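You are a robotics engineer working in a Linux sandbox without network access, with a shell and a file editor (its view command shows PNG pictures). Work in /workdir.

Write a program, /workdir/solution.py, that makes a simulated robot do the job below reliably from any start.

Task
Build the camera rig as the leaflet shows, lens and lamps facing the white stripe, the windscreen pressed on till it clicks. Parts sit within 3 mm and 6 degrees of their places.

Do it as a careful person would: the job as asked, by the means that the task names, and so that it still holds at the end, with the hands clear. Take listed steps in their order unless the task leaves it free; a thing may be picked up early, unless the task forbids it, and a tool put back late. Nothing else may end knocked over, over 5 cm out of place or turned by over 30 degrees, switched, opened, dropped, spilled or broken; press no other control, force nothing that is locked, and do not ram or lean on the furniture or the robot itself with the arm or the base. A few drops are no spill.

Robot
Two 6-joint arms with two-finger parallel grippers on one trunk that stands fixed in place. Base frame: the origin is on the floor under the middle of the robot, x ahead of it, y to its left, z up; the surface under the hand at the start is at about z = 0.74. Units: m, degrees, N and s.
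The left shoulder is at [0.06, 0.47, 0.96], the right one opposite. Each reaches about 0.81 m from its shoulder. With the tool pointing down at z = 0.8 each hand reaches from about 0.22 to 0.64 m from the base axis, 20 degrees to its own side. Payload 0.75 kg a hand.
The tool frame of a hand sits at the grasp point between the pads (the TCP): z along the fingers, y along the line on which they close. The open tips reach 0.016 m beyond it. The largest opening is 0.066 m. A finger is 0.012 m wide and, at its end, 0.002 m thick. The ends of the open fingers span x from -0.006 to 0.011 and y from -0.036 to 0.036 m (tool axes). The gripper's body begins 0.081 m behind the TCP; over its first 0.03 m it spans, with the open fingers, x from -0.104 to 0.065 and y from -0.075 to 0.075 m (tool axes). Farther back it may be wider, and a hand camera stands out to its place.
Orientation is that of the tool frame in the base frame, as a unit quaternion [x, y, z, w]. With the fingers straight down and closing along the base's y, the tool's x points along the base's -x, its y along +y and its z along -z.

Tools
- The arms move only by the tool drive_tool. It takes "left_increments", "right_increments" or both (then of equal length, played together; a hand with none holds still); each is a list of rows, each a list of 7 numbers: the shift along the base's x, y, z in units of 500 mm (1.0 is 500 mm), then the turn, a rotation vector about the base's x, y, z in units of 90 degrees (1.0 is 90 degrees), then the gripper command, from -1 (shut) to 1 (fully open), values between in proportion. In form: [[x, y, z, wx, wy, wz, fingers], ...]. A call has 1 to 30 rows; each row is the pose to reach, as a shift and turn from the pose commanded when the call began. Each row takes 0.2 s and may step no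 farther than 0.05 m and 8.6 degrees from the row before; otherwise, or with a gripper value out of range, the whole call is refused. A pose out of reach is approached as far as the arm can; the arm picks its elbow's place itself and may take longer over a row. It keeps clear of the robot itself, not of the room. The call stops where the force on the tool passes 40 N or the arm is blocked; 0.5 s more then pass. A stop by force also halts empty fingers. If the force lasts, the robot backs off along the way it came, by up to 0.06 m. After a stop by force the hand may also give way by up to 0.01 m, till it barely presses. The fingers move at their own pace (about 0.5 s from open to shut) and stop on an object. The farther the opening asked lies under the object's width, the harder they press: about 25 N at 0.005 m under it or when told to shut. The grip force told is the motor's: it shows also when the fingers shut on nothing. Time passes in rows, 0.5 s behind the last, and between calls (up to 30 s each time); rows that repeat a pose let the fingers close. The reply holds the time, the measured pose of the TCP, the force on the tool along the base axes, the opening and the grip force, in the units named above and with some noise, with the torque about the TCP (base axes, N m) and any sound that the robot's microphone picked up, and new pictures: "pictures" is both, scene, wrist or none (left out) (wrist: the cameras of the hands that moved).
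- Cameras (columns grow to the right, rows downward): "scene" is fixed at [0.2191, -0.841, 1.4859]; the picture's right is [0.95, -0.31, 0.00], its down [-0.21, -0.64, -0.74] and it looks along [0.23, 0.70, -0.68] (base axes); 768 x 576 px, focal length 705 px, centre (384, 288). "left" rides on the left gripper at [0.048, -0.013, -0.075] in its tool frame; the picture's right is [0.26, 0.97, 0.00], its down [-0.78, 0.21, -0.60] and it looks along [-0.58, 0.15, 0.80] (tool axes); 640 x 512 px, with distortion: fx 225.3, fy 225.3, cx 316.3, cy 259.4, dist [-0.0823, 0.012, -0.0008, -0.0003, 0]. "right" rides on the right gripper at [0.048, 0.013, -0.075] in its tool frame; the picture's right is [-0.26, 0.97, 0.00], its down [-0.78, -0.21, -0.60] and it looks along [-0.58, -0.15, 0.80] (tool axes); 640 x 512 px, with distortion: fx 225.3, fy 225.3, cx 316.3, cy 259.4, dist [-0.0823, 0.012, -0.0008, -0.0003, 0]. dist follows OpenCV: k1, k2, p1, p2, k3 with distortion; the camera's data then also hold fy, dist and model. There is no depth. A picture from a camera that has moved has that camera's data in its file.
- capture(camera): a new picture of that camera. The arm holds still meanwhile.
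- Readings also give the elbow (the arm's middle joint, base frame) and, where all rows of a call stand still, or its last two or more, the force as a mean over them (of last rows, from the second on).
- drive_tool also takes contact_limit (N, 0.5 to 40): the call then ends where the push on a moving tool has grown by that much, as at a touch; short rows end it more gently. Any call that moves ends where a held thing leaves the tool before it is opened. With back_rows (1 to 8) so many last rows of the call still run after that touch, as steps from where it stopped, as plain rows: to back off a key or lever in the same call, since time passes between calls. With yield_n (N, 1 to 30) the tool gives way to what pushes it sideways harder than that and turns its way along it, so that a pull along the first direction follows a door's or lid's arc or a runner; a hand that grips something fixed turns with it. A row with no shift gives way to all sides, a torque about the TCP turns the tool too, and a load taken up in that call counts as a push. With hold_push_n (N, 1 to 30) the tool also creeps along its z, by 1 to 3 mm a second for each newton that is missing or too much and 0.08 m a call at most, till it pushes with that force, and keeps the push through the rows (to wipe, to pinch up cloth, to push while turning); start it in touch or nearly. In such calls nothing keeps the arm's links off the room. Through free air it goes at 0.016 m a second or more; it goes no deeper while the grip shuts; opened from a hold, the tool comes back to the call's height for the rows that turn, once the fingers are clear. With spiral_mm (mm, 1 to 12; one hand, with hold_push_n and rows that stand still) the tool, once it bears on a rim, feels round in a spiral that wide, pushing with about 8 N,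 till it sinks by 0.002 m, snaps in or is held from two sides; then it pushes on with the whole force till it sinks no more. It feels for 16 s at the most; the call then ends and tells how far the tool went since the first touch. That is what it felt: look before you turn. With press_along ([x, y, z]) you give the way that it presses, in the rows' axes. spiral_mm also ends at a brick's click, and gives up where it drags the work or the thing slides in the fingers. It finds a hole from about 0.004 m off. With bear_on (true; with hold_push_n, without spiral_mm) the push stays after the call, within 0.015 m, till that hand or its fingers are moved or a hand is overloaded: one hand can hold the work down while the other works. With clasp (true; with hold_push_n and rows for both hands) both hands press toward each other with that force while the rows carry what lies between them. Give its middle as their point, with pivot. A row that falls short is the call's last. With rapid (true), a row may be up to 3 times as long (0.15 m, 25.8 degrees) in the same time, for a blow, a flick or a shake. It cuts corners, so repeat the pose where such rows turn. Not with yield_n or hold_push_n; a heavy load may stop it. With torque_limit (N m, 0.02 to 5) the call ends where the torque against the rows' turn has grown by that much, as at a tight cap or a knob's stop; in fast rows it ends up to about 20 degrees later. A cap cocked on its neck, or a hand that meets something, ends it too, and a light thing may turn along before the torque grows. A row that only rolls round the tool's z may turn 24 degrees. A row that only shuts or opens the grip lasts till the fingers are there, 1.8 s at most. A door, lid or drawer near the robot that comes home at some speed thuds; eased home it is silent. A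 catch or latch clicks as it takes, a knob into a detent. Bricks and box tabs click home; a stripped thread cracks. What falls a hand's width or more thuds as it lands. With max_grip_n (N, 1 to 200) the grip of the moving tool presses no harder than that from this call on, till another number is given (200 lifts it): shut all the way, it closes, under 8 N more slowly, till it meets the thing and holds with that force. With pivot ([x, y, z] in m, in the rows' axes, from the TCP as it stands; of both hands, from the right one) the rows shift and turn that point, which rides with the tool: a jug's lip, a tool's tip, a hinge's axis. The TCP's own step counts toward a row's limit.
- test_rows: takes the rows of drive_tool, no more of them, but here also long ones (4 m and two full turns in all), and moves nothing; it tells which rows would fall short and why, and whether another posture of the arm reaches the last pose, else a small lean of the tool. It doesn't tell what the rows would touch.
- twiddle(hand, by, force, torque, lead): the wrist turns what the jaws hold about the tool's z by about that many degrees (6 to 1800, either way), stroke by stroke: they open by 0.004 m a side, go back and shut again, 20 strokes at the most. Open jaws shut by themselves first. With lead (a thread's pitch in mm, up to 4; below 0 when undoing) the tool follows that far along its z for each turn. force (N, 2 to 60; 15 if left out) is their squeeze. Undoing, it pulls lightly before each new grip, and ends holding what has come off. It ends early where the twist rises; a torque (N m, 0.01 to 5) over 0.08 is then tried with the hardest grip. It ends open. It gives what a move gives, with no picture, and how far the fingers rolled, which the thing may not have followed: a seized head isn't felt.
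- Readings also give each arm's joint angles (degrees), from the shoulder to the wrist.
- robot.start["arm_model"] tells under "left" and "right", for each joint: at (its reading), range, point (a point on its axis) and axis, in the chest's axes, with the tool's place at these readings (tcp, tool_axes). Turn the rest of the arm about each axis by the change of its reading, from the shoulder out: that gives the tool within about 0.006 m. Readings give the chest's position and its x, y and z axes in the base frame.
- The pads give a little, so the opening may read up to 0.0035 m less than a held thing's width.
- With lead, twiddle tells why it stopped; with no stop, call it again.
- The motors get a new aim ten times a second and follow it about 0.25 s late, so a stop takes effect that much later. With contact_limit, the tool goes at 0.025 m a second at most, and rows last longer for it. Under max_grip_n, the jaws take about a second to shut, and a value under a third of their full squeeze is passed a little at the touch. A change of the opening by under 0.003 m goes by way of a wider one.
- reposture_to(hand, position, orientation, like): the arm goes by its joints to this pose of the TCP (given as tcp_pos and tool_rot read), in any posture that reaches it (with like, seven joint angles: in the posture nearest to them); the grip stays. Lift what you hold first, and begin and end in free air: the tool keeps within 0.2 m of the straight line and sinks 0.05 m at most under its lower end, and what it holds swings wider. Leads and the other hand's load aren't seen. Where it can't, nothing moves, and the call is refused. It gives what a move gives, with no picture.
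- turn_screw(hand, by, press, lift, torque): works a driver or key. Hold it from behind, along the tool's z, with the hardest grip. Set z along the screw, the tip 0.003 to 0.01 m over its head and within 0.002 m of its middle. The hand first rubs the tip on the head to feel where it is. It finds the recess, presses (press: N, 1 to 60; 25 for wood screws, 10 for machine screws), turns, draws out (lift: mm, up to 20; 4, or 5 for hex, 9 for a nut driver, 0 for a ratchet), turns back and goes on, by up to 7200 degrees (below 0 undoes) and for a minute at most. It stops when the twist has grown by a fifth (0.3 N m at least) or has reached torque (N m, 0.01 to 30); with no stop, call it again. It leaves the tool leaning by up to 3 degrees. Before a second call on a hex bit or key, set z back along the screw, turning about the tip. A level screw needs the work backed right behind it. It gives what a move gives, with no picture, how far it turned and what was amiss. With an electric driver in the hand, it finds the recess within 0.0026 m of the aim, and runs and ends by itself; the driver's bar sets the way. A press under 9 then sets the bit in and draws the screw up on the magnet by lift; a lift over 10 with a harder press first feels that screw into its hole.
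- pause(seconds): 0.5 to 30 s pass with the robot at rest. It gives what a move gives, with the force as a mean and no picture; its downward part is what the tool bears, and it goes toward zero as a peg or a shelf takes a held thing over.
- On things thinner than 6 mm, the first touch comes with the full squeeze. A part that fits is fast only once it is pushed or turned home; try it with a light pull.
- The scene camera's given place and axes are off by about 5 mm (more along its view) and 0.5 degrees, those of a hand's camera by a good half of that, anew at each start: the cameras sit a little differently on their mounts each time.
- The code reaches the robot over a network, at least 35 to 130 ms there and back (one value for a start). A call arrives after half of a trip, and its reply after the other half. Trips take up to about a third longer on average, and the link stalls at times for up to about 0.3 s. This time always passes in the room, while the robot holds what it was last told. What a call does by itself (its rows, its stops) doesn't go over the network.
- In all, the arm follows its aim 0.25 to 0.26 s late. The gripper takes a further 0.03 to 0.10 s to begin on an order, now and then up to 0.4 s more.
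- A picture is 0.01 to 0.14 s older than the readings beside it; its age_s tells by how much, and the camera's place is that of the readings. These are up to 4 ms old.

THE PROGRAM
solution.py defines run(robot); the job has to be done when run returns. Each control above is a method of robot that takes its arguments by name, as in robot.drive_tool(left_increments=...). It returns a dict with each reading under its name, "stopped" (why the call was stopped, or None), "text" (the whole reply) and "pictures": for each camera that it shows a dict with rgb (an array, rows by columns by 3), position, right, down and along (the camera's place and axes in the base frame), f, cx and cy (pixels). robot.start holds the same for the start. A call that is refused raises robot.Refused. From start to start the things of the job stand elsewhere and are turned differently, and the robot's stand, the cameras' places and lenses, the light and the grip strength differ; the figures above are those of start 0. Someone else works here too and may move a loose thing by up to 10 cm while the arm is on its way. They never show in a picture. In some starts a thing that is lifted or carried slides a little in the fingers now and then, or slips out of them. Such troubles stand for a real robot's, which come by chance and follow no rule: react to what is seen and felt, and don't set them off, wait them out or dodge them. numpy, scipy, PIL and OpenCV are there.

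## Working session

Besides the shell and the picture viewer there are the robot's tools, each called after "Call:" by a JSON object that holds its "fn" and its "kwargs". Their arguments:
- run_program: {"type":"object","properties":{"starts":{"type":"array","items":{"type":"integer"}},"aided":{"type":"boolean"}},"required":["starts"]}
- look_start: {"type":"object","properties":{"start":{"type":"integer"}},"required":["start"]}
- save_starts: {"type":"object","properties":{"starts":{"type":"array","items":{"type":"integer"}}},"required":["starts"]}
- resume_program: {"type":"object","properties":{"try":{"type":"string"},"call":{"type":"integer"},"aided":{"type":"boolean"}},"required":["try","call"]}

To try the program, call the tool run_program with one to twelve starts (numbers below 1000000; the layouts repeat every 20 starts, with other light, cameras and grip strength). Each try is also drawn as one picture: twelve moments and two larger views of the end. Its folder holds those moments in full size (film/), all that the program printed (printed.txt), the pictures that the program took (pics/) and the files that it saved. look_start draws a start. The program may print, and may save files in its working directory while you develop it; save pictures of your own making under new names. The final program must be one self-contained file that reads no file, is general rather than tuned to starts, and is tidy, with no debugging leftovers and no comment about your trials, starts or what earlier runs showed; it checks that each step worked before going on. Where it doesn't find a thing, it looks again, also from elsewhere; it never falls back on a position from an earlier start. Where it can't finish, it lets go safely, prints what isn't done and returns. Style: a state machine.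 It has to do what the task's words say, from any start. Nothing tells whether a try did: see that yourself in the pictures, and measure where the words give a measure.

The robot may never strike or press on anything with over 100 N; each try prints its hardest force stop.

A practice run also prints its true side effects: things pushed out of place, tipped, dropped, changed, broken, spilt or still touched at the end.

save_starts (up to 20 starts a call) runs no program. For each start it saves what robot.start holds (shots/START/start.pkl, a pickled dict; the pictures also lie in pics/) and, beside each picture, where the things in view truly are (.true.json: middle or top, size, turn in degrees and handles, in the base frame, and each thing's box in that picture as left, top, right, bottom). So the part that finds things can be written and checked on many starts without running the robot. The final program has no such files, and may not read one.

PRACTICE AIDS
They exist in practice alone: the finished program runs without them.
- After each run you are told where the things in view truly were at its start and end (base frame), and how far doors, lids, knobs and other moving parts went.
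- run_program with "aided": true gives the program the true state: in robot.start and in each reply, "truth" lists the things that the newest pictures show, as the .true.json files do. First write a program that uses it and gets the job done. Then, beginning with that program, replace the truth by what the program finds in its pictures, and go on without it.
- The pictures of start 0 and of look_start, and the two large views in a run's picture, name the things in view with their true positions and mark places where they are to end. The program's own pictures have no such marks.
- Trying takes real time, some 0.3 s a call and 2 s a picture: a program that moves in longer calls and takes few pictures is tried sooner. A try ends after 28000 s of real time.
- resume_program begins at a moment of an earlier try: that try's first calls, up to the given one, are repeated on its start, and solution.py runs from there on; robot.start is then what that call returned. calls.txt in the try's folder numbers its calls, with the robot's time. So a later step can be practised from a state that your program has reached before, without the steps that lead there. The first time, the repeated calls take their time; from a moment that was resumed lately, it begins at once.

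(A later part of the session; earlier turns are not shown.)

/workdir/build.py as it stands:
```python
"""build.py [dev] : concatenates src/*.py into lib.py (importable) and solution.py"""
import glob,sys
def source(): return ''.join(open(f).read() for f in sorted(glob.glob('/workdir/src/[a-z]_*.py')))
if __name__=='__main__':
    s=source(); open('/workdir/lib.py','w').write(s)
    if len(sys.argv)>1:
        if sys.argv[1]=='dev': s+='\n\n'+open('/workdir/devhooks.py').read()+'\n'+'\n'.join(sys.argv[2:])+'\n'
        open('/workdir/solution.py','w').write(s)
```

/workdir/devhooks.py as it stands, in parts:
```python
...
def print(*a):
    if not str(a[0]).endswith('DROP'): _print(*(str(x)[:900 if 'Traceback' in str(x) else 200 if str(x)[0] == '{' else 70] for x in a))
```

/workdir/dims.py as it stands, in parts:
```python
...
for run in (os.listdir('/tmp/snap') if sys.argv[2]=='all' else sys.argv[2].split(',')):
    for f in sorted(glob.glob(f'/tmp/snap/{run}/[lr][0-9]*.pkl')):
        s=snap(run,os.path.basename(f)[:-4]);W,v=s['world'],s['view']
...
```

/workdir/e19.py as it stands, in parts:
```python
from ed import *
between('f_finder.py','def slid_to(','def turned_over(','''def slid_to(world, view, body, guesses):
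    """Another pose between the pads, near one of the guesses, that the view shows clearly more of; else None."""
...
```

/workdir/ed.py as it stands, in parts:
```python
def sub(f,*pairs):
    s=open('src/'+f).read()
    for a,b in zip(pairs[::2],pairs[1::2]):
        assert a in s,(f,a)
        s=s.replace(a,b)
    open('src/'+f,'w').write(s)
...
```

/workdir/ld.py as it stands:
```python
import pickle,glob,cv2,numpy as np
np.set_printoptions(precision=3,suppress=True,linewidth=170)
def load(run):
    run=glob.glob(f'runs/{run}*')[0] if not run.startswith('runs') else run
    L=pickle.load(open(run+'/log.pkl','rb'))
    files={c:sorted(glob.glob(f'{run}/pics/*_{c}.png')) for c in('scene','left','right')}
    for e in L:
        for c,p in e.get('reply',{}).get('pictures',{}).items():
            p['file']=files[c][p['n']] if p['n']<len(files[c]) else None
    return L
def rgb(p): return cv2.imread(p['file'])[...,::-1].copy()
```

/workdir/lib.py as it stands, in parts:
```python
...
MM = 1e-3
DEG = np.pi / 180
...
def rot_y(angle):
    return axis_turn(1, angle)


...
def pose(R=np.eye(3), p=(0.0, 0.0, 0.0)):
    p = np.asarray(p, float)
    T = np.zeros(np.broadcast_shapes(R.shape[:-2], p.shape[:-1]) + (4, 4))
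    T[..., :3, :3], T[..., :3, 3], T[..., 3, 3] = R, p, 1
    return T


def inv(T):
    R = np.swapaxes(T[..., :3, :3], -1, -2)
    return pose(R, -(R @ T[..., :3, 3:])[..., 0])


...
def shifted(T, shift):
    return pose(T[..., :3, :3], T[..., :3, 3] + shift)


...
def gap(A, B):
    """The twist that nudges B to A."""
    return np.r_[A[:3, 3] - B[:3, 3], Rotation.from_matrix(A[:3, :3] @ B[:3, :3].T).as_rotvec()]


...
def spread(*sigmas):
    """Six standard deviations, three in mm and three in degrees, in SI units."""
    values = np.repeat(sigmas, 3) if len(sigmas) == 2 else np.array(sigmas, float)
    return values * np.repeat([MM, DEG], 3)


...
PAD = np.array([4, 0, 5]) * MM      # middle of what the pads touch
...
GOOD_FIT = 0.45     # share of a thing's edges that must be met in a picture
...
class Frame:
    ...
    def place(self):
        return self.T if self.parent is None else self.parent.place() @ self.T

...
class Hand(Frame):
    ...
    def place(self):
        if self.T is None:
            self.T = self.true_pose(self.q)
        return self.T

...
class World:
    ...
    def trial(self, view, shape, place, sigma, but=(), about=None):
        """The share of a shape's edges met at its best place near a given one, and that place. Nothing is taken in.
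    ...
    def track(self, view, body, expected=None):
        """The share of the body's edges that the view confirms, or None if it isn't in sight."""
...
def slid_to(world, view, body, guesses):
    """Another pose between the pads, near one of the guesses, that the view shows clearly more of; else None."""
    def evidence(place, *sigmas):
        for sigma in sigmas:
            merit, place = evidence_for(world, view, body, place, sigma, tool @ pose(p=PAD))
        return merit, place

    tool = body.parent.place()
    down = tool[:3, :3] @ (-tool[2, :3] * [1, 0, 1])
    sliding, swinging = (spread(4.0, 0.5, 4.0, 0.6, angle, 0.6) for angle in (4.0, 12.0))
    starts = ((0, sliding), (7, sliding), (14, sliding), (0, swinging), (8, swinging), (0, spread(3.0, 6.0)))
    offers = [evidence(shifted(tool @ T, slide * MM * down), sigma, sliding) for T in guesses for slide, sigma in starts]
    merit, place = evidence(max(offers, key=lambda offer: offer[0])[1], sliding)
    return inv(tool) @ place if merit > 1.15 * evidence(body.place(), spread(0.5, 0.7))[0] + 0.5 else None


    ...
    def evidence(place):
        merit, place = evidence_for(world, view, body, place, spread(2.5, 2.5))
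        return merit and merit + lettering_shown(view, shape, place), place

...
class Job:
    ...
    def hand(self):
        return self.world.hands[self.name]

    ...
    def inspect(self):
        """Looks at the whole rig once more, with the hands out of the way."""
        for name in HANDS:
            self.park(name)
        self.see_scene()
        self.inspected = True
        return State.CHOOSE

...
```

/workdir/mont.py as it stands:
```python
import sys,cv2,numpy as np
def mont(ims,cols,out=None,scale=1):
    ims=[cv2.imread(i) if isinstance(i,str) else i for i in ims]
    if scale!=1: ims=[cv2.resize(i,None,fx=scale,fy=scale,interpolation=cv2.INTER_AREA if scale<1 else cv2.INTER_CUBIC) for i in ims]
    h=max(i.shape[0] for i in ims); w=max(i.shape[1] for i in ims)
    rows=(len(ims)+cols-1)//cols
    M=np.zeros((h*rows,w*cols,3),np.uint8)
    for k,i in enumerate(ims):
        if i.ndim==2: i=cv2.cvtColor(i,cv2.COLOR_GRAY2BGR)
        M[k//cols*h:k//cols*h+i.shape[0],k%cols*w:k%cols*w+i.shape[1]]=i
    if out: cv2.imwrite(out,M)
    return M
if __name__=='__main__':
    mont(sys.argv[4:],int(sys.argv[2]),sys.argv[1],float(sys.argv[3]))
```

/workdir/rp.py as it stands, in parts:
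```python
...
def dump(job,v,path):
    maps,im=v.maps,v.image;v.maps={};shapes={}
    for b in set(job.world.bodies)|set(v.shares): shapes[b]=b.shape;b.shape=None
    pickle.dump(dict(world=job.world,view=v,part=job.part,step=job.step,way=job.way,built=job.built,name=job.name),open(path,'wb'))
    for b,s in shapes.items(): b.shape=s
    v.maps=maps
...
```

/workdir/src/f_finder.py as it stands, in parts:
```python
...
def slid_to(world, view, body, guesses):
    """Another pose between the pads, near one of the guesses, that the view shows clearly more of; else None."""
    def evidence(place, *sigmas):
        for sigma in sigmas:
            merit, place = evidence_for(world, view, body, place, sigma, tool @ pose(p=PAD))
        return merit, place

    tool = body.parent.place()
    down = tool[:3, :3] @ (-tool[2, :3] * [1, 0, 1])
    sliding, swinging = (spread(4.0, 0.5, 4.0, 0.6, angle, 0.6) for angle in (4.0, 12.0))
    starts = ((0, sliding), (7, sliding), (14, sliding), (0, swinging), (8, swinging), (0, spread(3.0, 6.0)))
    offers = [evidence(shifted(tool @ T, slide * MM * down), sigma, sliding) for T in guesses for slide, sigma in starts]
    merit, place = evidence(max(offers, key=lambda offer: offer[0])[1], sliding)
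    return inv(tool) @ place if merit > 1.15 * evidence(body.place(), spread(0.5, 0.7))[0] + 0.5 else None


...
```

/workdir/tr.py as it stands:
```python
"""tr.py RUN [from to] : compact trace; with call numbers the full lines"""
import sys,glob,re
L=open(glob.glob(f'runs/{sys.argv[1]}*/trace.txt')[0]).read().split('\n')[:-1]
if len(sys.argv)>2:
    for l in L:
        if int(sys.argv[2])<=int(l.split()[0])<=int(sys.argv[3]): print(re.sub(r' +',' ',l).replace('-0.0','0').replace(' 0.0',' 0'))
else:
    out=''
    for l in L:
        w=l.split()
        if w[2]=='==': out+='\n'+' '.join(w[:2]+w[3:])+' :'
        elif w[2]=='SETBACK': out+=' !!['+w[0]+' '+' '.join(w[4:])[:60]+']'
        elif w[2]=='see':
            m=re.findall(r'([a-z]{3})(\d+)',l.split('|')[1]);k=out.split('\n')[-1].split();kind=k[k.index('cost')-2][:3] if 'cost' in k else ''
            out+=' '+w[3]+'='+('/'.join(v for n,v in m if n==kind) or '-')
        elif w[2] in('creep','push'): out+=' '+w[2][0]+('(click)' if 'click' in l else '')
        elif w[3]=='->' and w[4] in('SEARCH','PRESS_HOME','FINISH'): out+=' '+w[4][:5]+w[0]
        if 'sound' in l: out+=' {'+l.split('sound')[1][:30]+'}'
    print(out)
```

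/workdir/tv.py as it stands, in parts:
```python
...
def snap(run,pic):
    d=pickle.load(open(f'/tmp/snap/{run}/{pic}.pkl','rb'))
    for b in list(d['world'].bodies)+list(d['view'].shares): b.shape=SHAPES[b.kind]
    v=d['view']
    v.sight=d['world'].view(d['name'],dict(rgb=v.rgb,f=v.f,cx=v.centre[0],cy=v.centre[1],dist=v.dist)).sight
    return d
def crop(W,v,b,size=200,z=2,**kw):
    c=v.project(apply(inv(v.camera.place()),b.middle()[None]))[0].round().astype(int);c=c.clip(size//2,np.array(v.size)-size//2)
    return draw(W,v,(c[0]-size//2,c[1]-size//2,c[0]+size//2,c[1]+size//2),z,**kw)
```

View /workdir/v/a.png

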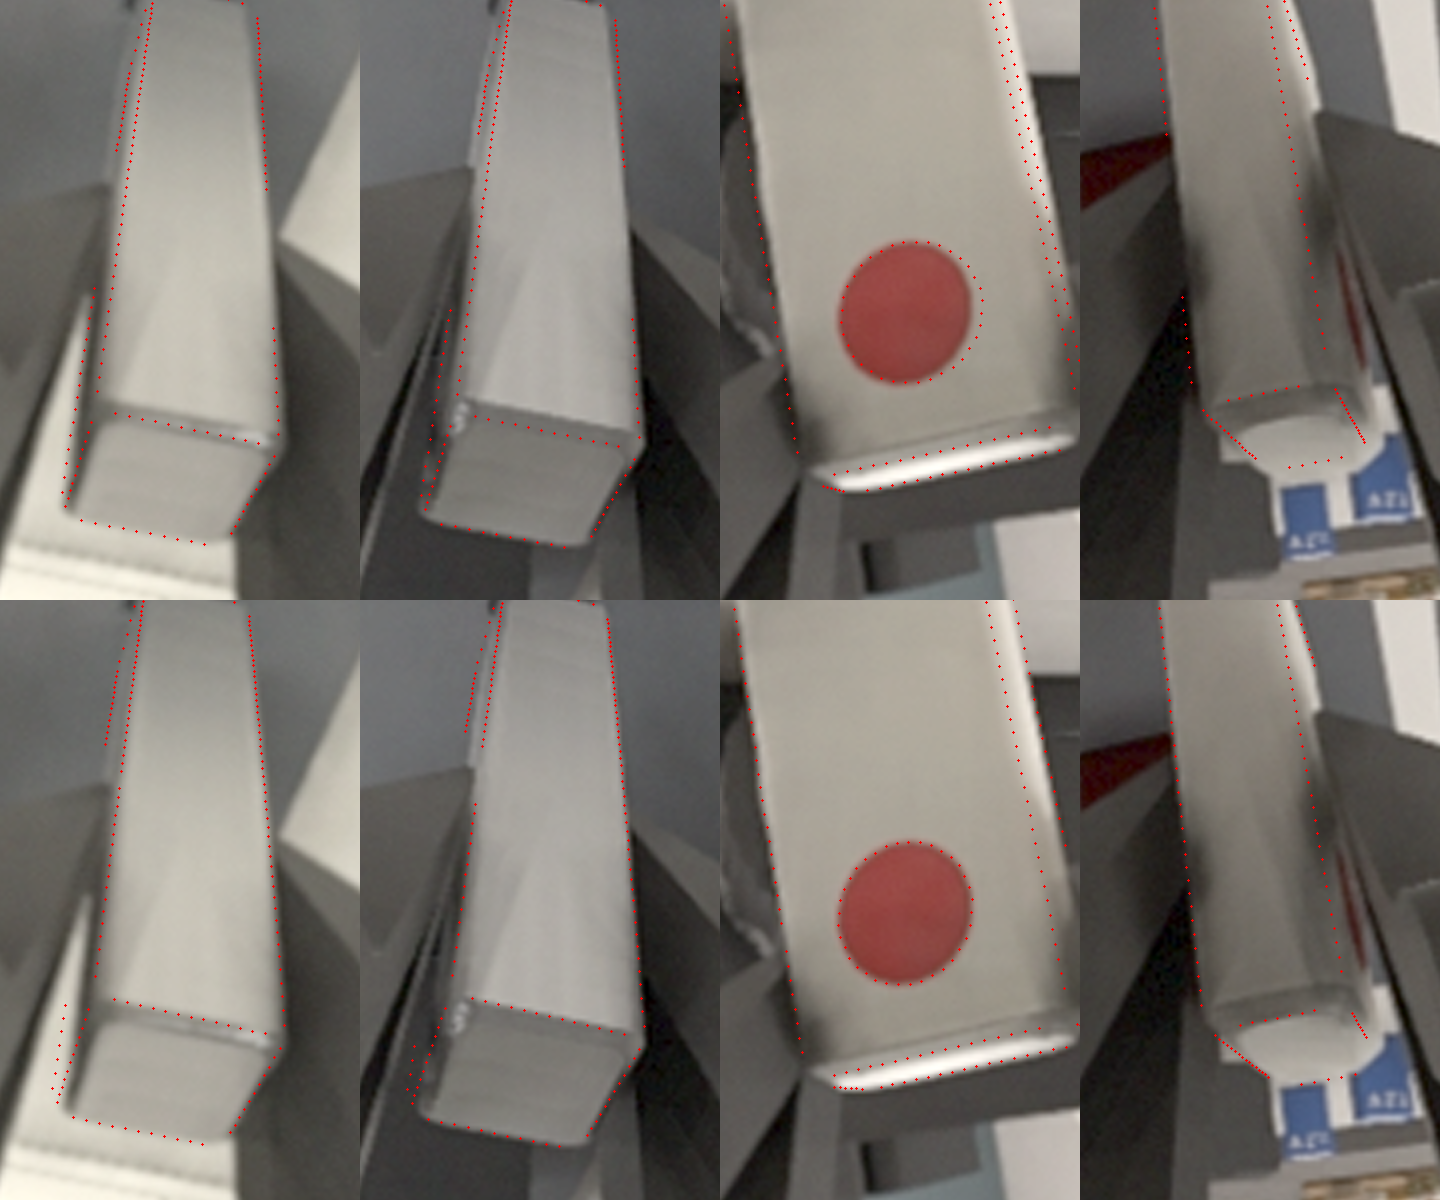

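```bash
cd /workdir; export OMP_NUM_THREADS=1 OPENBLAS_NUM_THREADS=1; python tr.py 019_start148 | grep remote | cut -c1-250; grep -n " r8 \| r9 \| r10 \| r11 " runs/019_start148/trace.txt | cut -c1-120; cat > w5.py <<'E'
"""w5.py STRIDE RUNS : slid_to merits on held snapshots"""
from tv import *
import sys,inspect
src=inspect.getsource(lib.slid_to);src=src[:src.index('    return inv(tool) @ place if')]+'    return inv(tool) @ place, merit, evidence(body.place(), spread(0.5, 0.7))[0]\n';exec(src,lib.__dict__);slid_to=lib.slid_to
rng=np.random.default_rng(1);out=[]
for run in sys.argv[3:]:
    for f in sorted(glob.glob(f'/tmp/snap/{run}/[lr][0-9]*.pkl'),key=os.path.getmtime)[::int(sys.argv[1])]:
        n=os.path.basename(f)[:-4];d=snap(run,n);W,v,b=d['world'],d['view'],d['part'];hand=W.hands[d['name']]
        if b is None or b not in W.bodies or b.parent is not hand: continue
        P=pose(p=PAD);T0=b.T
        off=lambda T:gap(inv(P)@T@inv(T0)@P,np.eye(4))*U
        T,m,c=slid_to(W,v,b,[T0]);row=[run[-3:],n,b.kind,off(T),m,c]
        down=-hand.place()[2,:3]*[1,0,1];s=rng.uniform(0,14*MM);a=rng.normal()*10*DEG*(rng.random()<.5)
        b.T=P@pose(rot_y(a),-s*down)@inv(P)@T0;wrong=b.T
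        sh,pl=W.trial(v,b.shape,b.place(),spread(1.5,.5,1.5,.7,3,.7),[b],hand.place()@P)
        if sh>GOOD_FIT: b.T=inv(hand.place())@pl
        T,m,c=slid_to(W,v,b,[wrong]);out.append(row+[off(b.T),off(T),m,c,sh])
pickle.dump(out,open(sys.argv[2],'wb'))
E
(python w5.py 3 /tmp/a.pkl 019_start142 019_start143 019_start144 019_start146 019_start148 019_start150  &  sleep 4; python w5.py 3 /tmp/b.pkl 019_start151 019_start153 019_start155 019_start157 019_start149; wait); cat > w7.py <<'E'
import pickle,numpy as np
R=pickle.load(open('/tmp/a.pkl','rb'))+pickle.load(open('/tmp/b.pkl','rb'));n=np.linalg.norm
bad=lambda e:n(e[:3])>4.5 or n(e[3:])>5
some=lambda e:n(e[:3])>2 or n(e[3:])>3
for k in 1.15,1.25,1.35,1.5,1.8:
    sw=[r for r in R if r[4]>k*r[5]+.5 and some(r[3])];ms=[r for r in R if bad(r[7] if r[8]>k*r[9]+.5 else r[6])]
    print(k,len(R),'false',len(sw),' '.join(r[0]+':'+r[1]+r[2][:3] for r in sw[:8]),'| wrong before',sum(bad(r[6]) for r in R),'after',len(ms))
E
python w7.py
```

```text
6 18 riser remote right cost 10.3 stop lean 50>50 w 36 : r6=79 r7=79 c r8=64 r9=82 p p r10=84
49 150 remote remote left cost 0.3 seats lean 10>10 w 28 : l13=77 l14=70 c l15=68 l16=80 l17=80 c l18=80 c PRESS58 p l19=80
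17:12 62     see r8 inhand 3.4 0.4 0.0 8.5 2.4 10.3 | rem64
20:13 67     see r9 inhand 3.1 0.3 3.1 -1.1 -4.9 -2.3 | bas77 rem82
27:18 74     see r10 tool -10.0 3.0 -53.2 2.8 6.1 2.5 | bas74 rem84
31:19 89     see r11 tool 2.0 2.0 -57.3 0.5 -0.6 -0.3 | bas75 lam81
1.15 246 false 26 143:r30dri 143:l17pol 144:r58pol 146:r9rem 148:r9rem 150:r27pol 150:r30pol 151:r36dri | wrong before 81 after 13
1.25 246 false 16 143:r30dri 146:r9rem 150:r27pol 153:r28pol 155:l23dri 155:l26dri 155:l29dri 157:r23dri | wrong before 81 after 12
1.35 246 false 8 143:r30dri 146:r9rem 155:l23dri 155:l26dri 157:r23dri 149:r31dri 149:r34dri 149:r40dri | wrong before 81 after 13
1.5 246 false 2 157:r23dri 149:r40dri | wrong before 81 after 12
1.8 246 false 0  | wrong before 81 after 20
```

```bash
cd /workdir; export OMP_NUM_THREADS=1 OPENBLAS_NUM_THREADS=1; python - <<'E'
from ed import *
sub('f_finder.py','merit > 1.15 * evidence(body.place(), spread(0.5, 0.7))[0] + 0.5','merit > 1.45 * evidence(body.place(), spread(0.5, 0.7))[0] + 0.5')
E
cat > w8.py <<'E'
from tv import *
np.set_printoptions(precision=1,suppress=True)
run='019_start145';T0=snap(run,'l45')['part'].T;A=[];P=pose(p=PAD)
for n in 'l45','l46','l47','l48':
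    d=snap(run,n);W,v,b=d['world'],d['view'],d['part'];t=time.process_time()
    T=slid_to(W,v,b,[b.T,T0]);print(n,time.process_time()-t,None if T is None else gap(inv(P)@T@inv(T0)@P,np.eye(4))*U)
    b.T=b.T if T is None else T;print(W.track(v,b));A.append(crop(W,v,b,160,4,mask=False,bodies=[b])[:,160:-160])
mont(A,4,'v/a.png')
E
python w8.py
```

```text
l45 1.065697393 [ 4.3  0.2 28.4 -0.1  1.9 -0.1]
0.7520099620244192
l46 0.9141673510000001 [ 4.7 -0.  26.4 -0.2  1.7  0.1]
0.8504483749934401
l47 0.9019277239999997 [ 4.7 -0.  26.4 -0.3  1.8 -0. ]
0.8567056916630242
l48 0.8937869589999998 [ 7.5 -0.1 26.7  0.5 12.  -0.2]
0.8766943092172028
```

View /workdir/v/a.png

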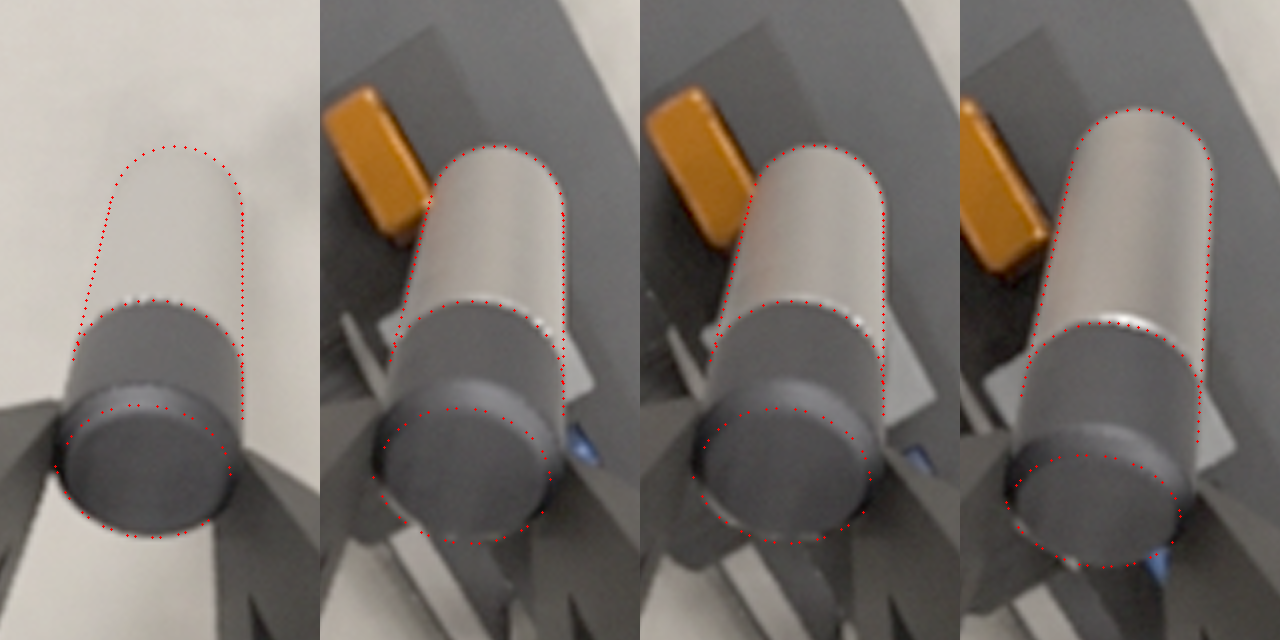

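```bash
cd /workdir; export OMP_NUM_THREADS=1 OPENBLAS_NUM_THREADS=1; python - <<'E'
from ed import *
sub('f_finder.py','''    starts = ((0, sliding), (7, sliding), (14, sliding), (0, swinging), (8, swinging), (0, spread(3.0, 6.0)))
    offers = [evidence(shifted(tool @ T, slide * MM * down), sigma, sliding) for T in guesses for slide, sigma in starts]
''','''    starts = [(slide, sliding) for slide in (0, 7, 14, 22, 30)] + [(0, swinging), (8, swinging), (0, spread(3.0, 6.0))]
    offers = [evidence(shifted(tool @ T, drop * MM * down), sigma, sliding) for T in guesses for drop, sigma in starts]
''')
E
python build.py dev "MAX_CLOCK=1700"; awk 'length>120' lib.py; python smoke.py 019_start144 24 2>&1 | cut -c1-200; python smoke.py 019_start146 76 2>&1 | cut -c1-200
```

```text
clock 86 calls 25 real 34 cpu 35 mem 299 {}
23 84   travel 8 tool -0.1 -0.7 -12.7 -0.2 0.1 -0.1 | F -4.3 -1.3 1.2 w 42.2
23 84     see r14 tool -0.1 -0.5 -12.4 -0.2 -0.1 -0.4 | rem77
24 86   creep 2 tool -2.2 -1.5 -0.8 0.4 -0.5 -0.1 | F -2.0 -0.1 1.3 w 42.2

Traceback (most recent call last):
  File "/workdir/solution.py", line 2734, in run
    try: job.run()
         ~~~~~~~^^
  File "/workdir/solution.py", line 2124, in run
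    state = getattr(self, state.name.lower())()
  File "/workdir/solution.py", line 2673, in wrapped
    try: r = f()
             ~^^
  File "/workdir/solution.py", line 2554, in insert
    self.see_held(self.push(0, look=True))
    ~~~~~~~~~~~~~^^^^^^^^^^^^^^^^^^^^^^^^^
  File "/workdir/solution.py", line 2337, in see_held
    view = self.see(reply)
  File "/workdir/solution.py", line 2696, in seen
    v = see(reply, *a, **kw)
  File "/workdir/solution.py", line 2171, in see
    view = self.world.view(self.name, reply["pictures"][self.name], calibrate)
                                      ~~~~~~~~~~~~~~~~~^^^^^^^^^^^
KeyError: 'left'

clock 83 calls 27 real 37 cpu 37 mem 302 {}
25 81   creep 2 miss 1.6 -0.4 10.8 -0.4 -0.7 -0.3 | F -6.0 4.3 0.3 w 37.1
26 82   push 1 miss 0.9 0.9 9.7 -0.2 -0.5 -0.2 | F 0.1 0.0 -0.6 w 37.1
27 83   push 2 miss -0.0 -0.3 3.6 -0.6 -0.3 -0.4 | F -5.3 3.6 0.5 w 37.1
```

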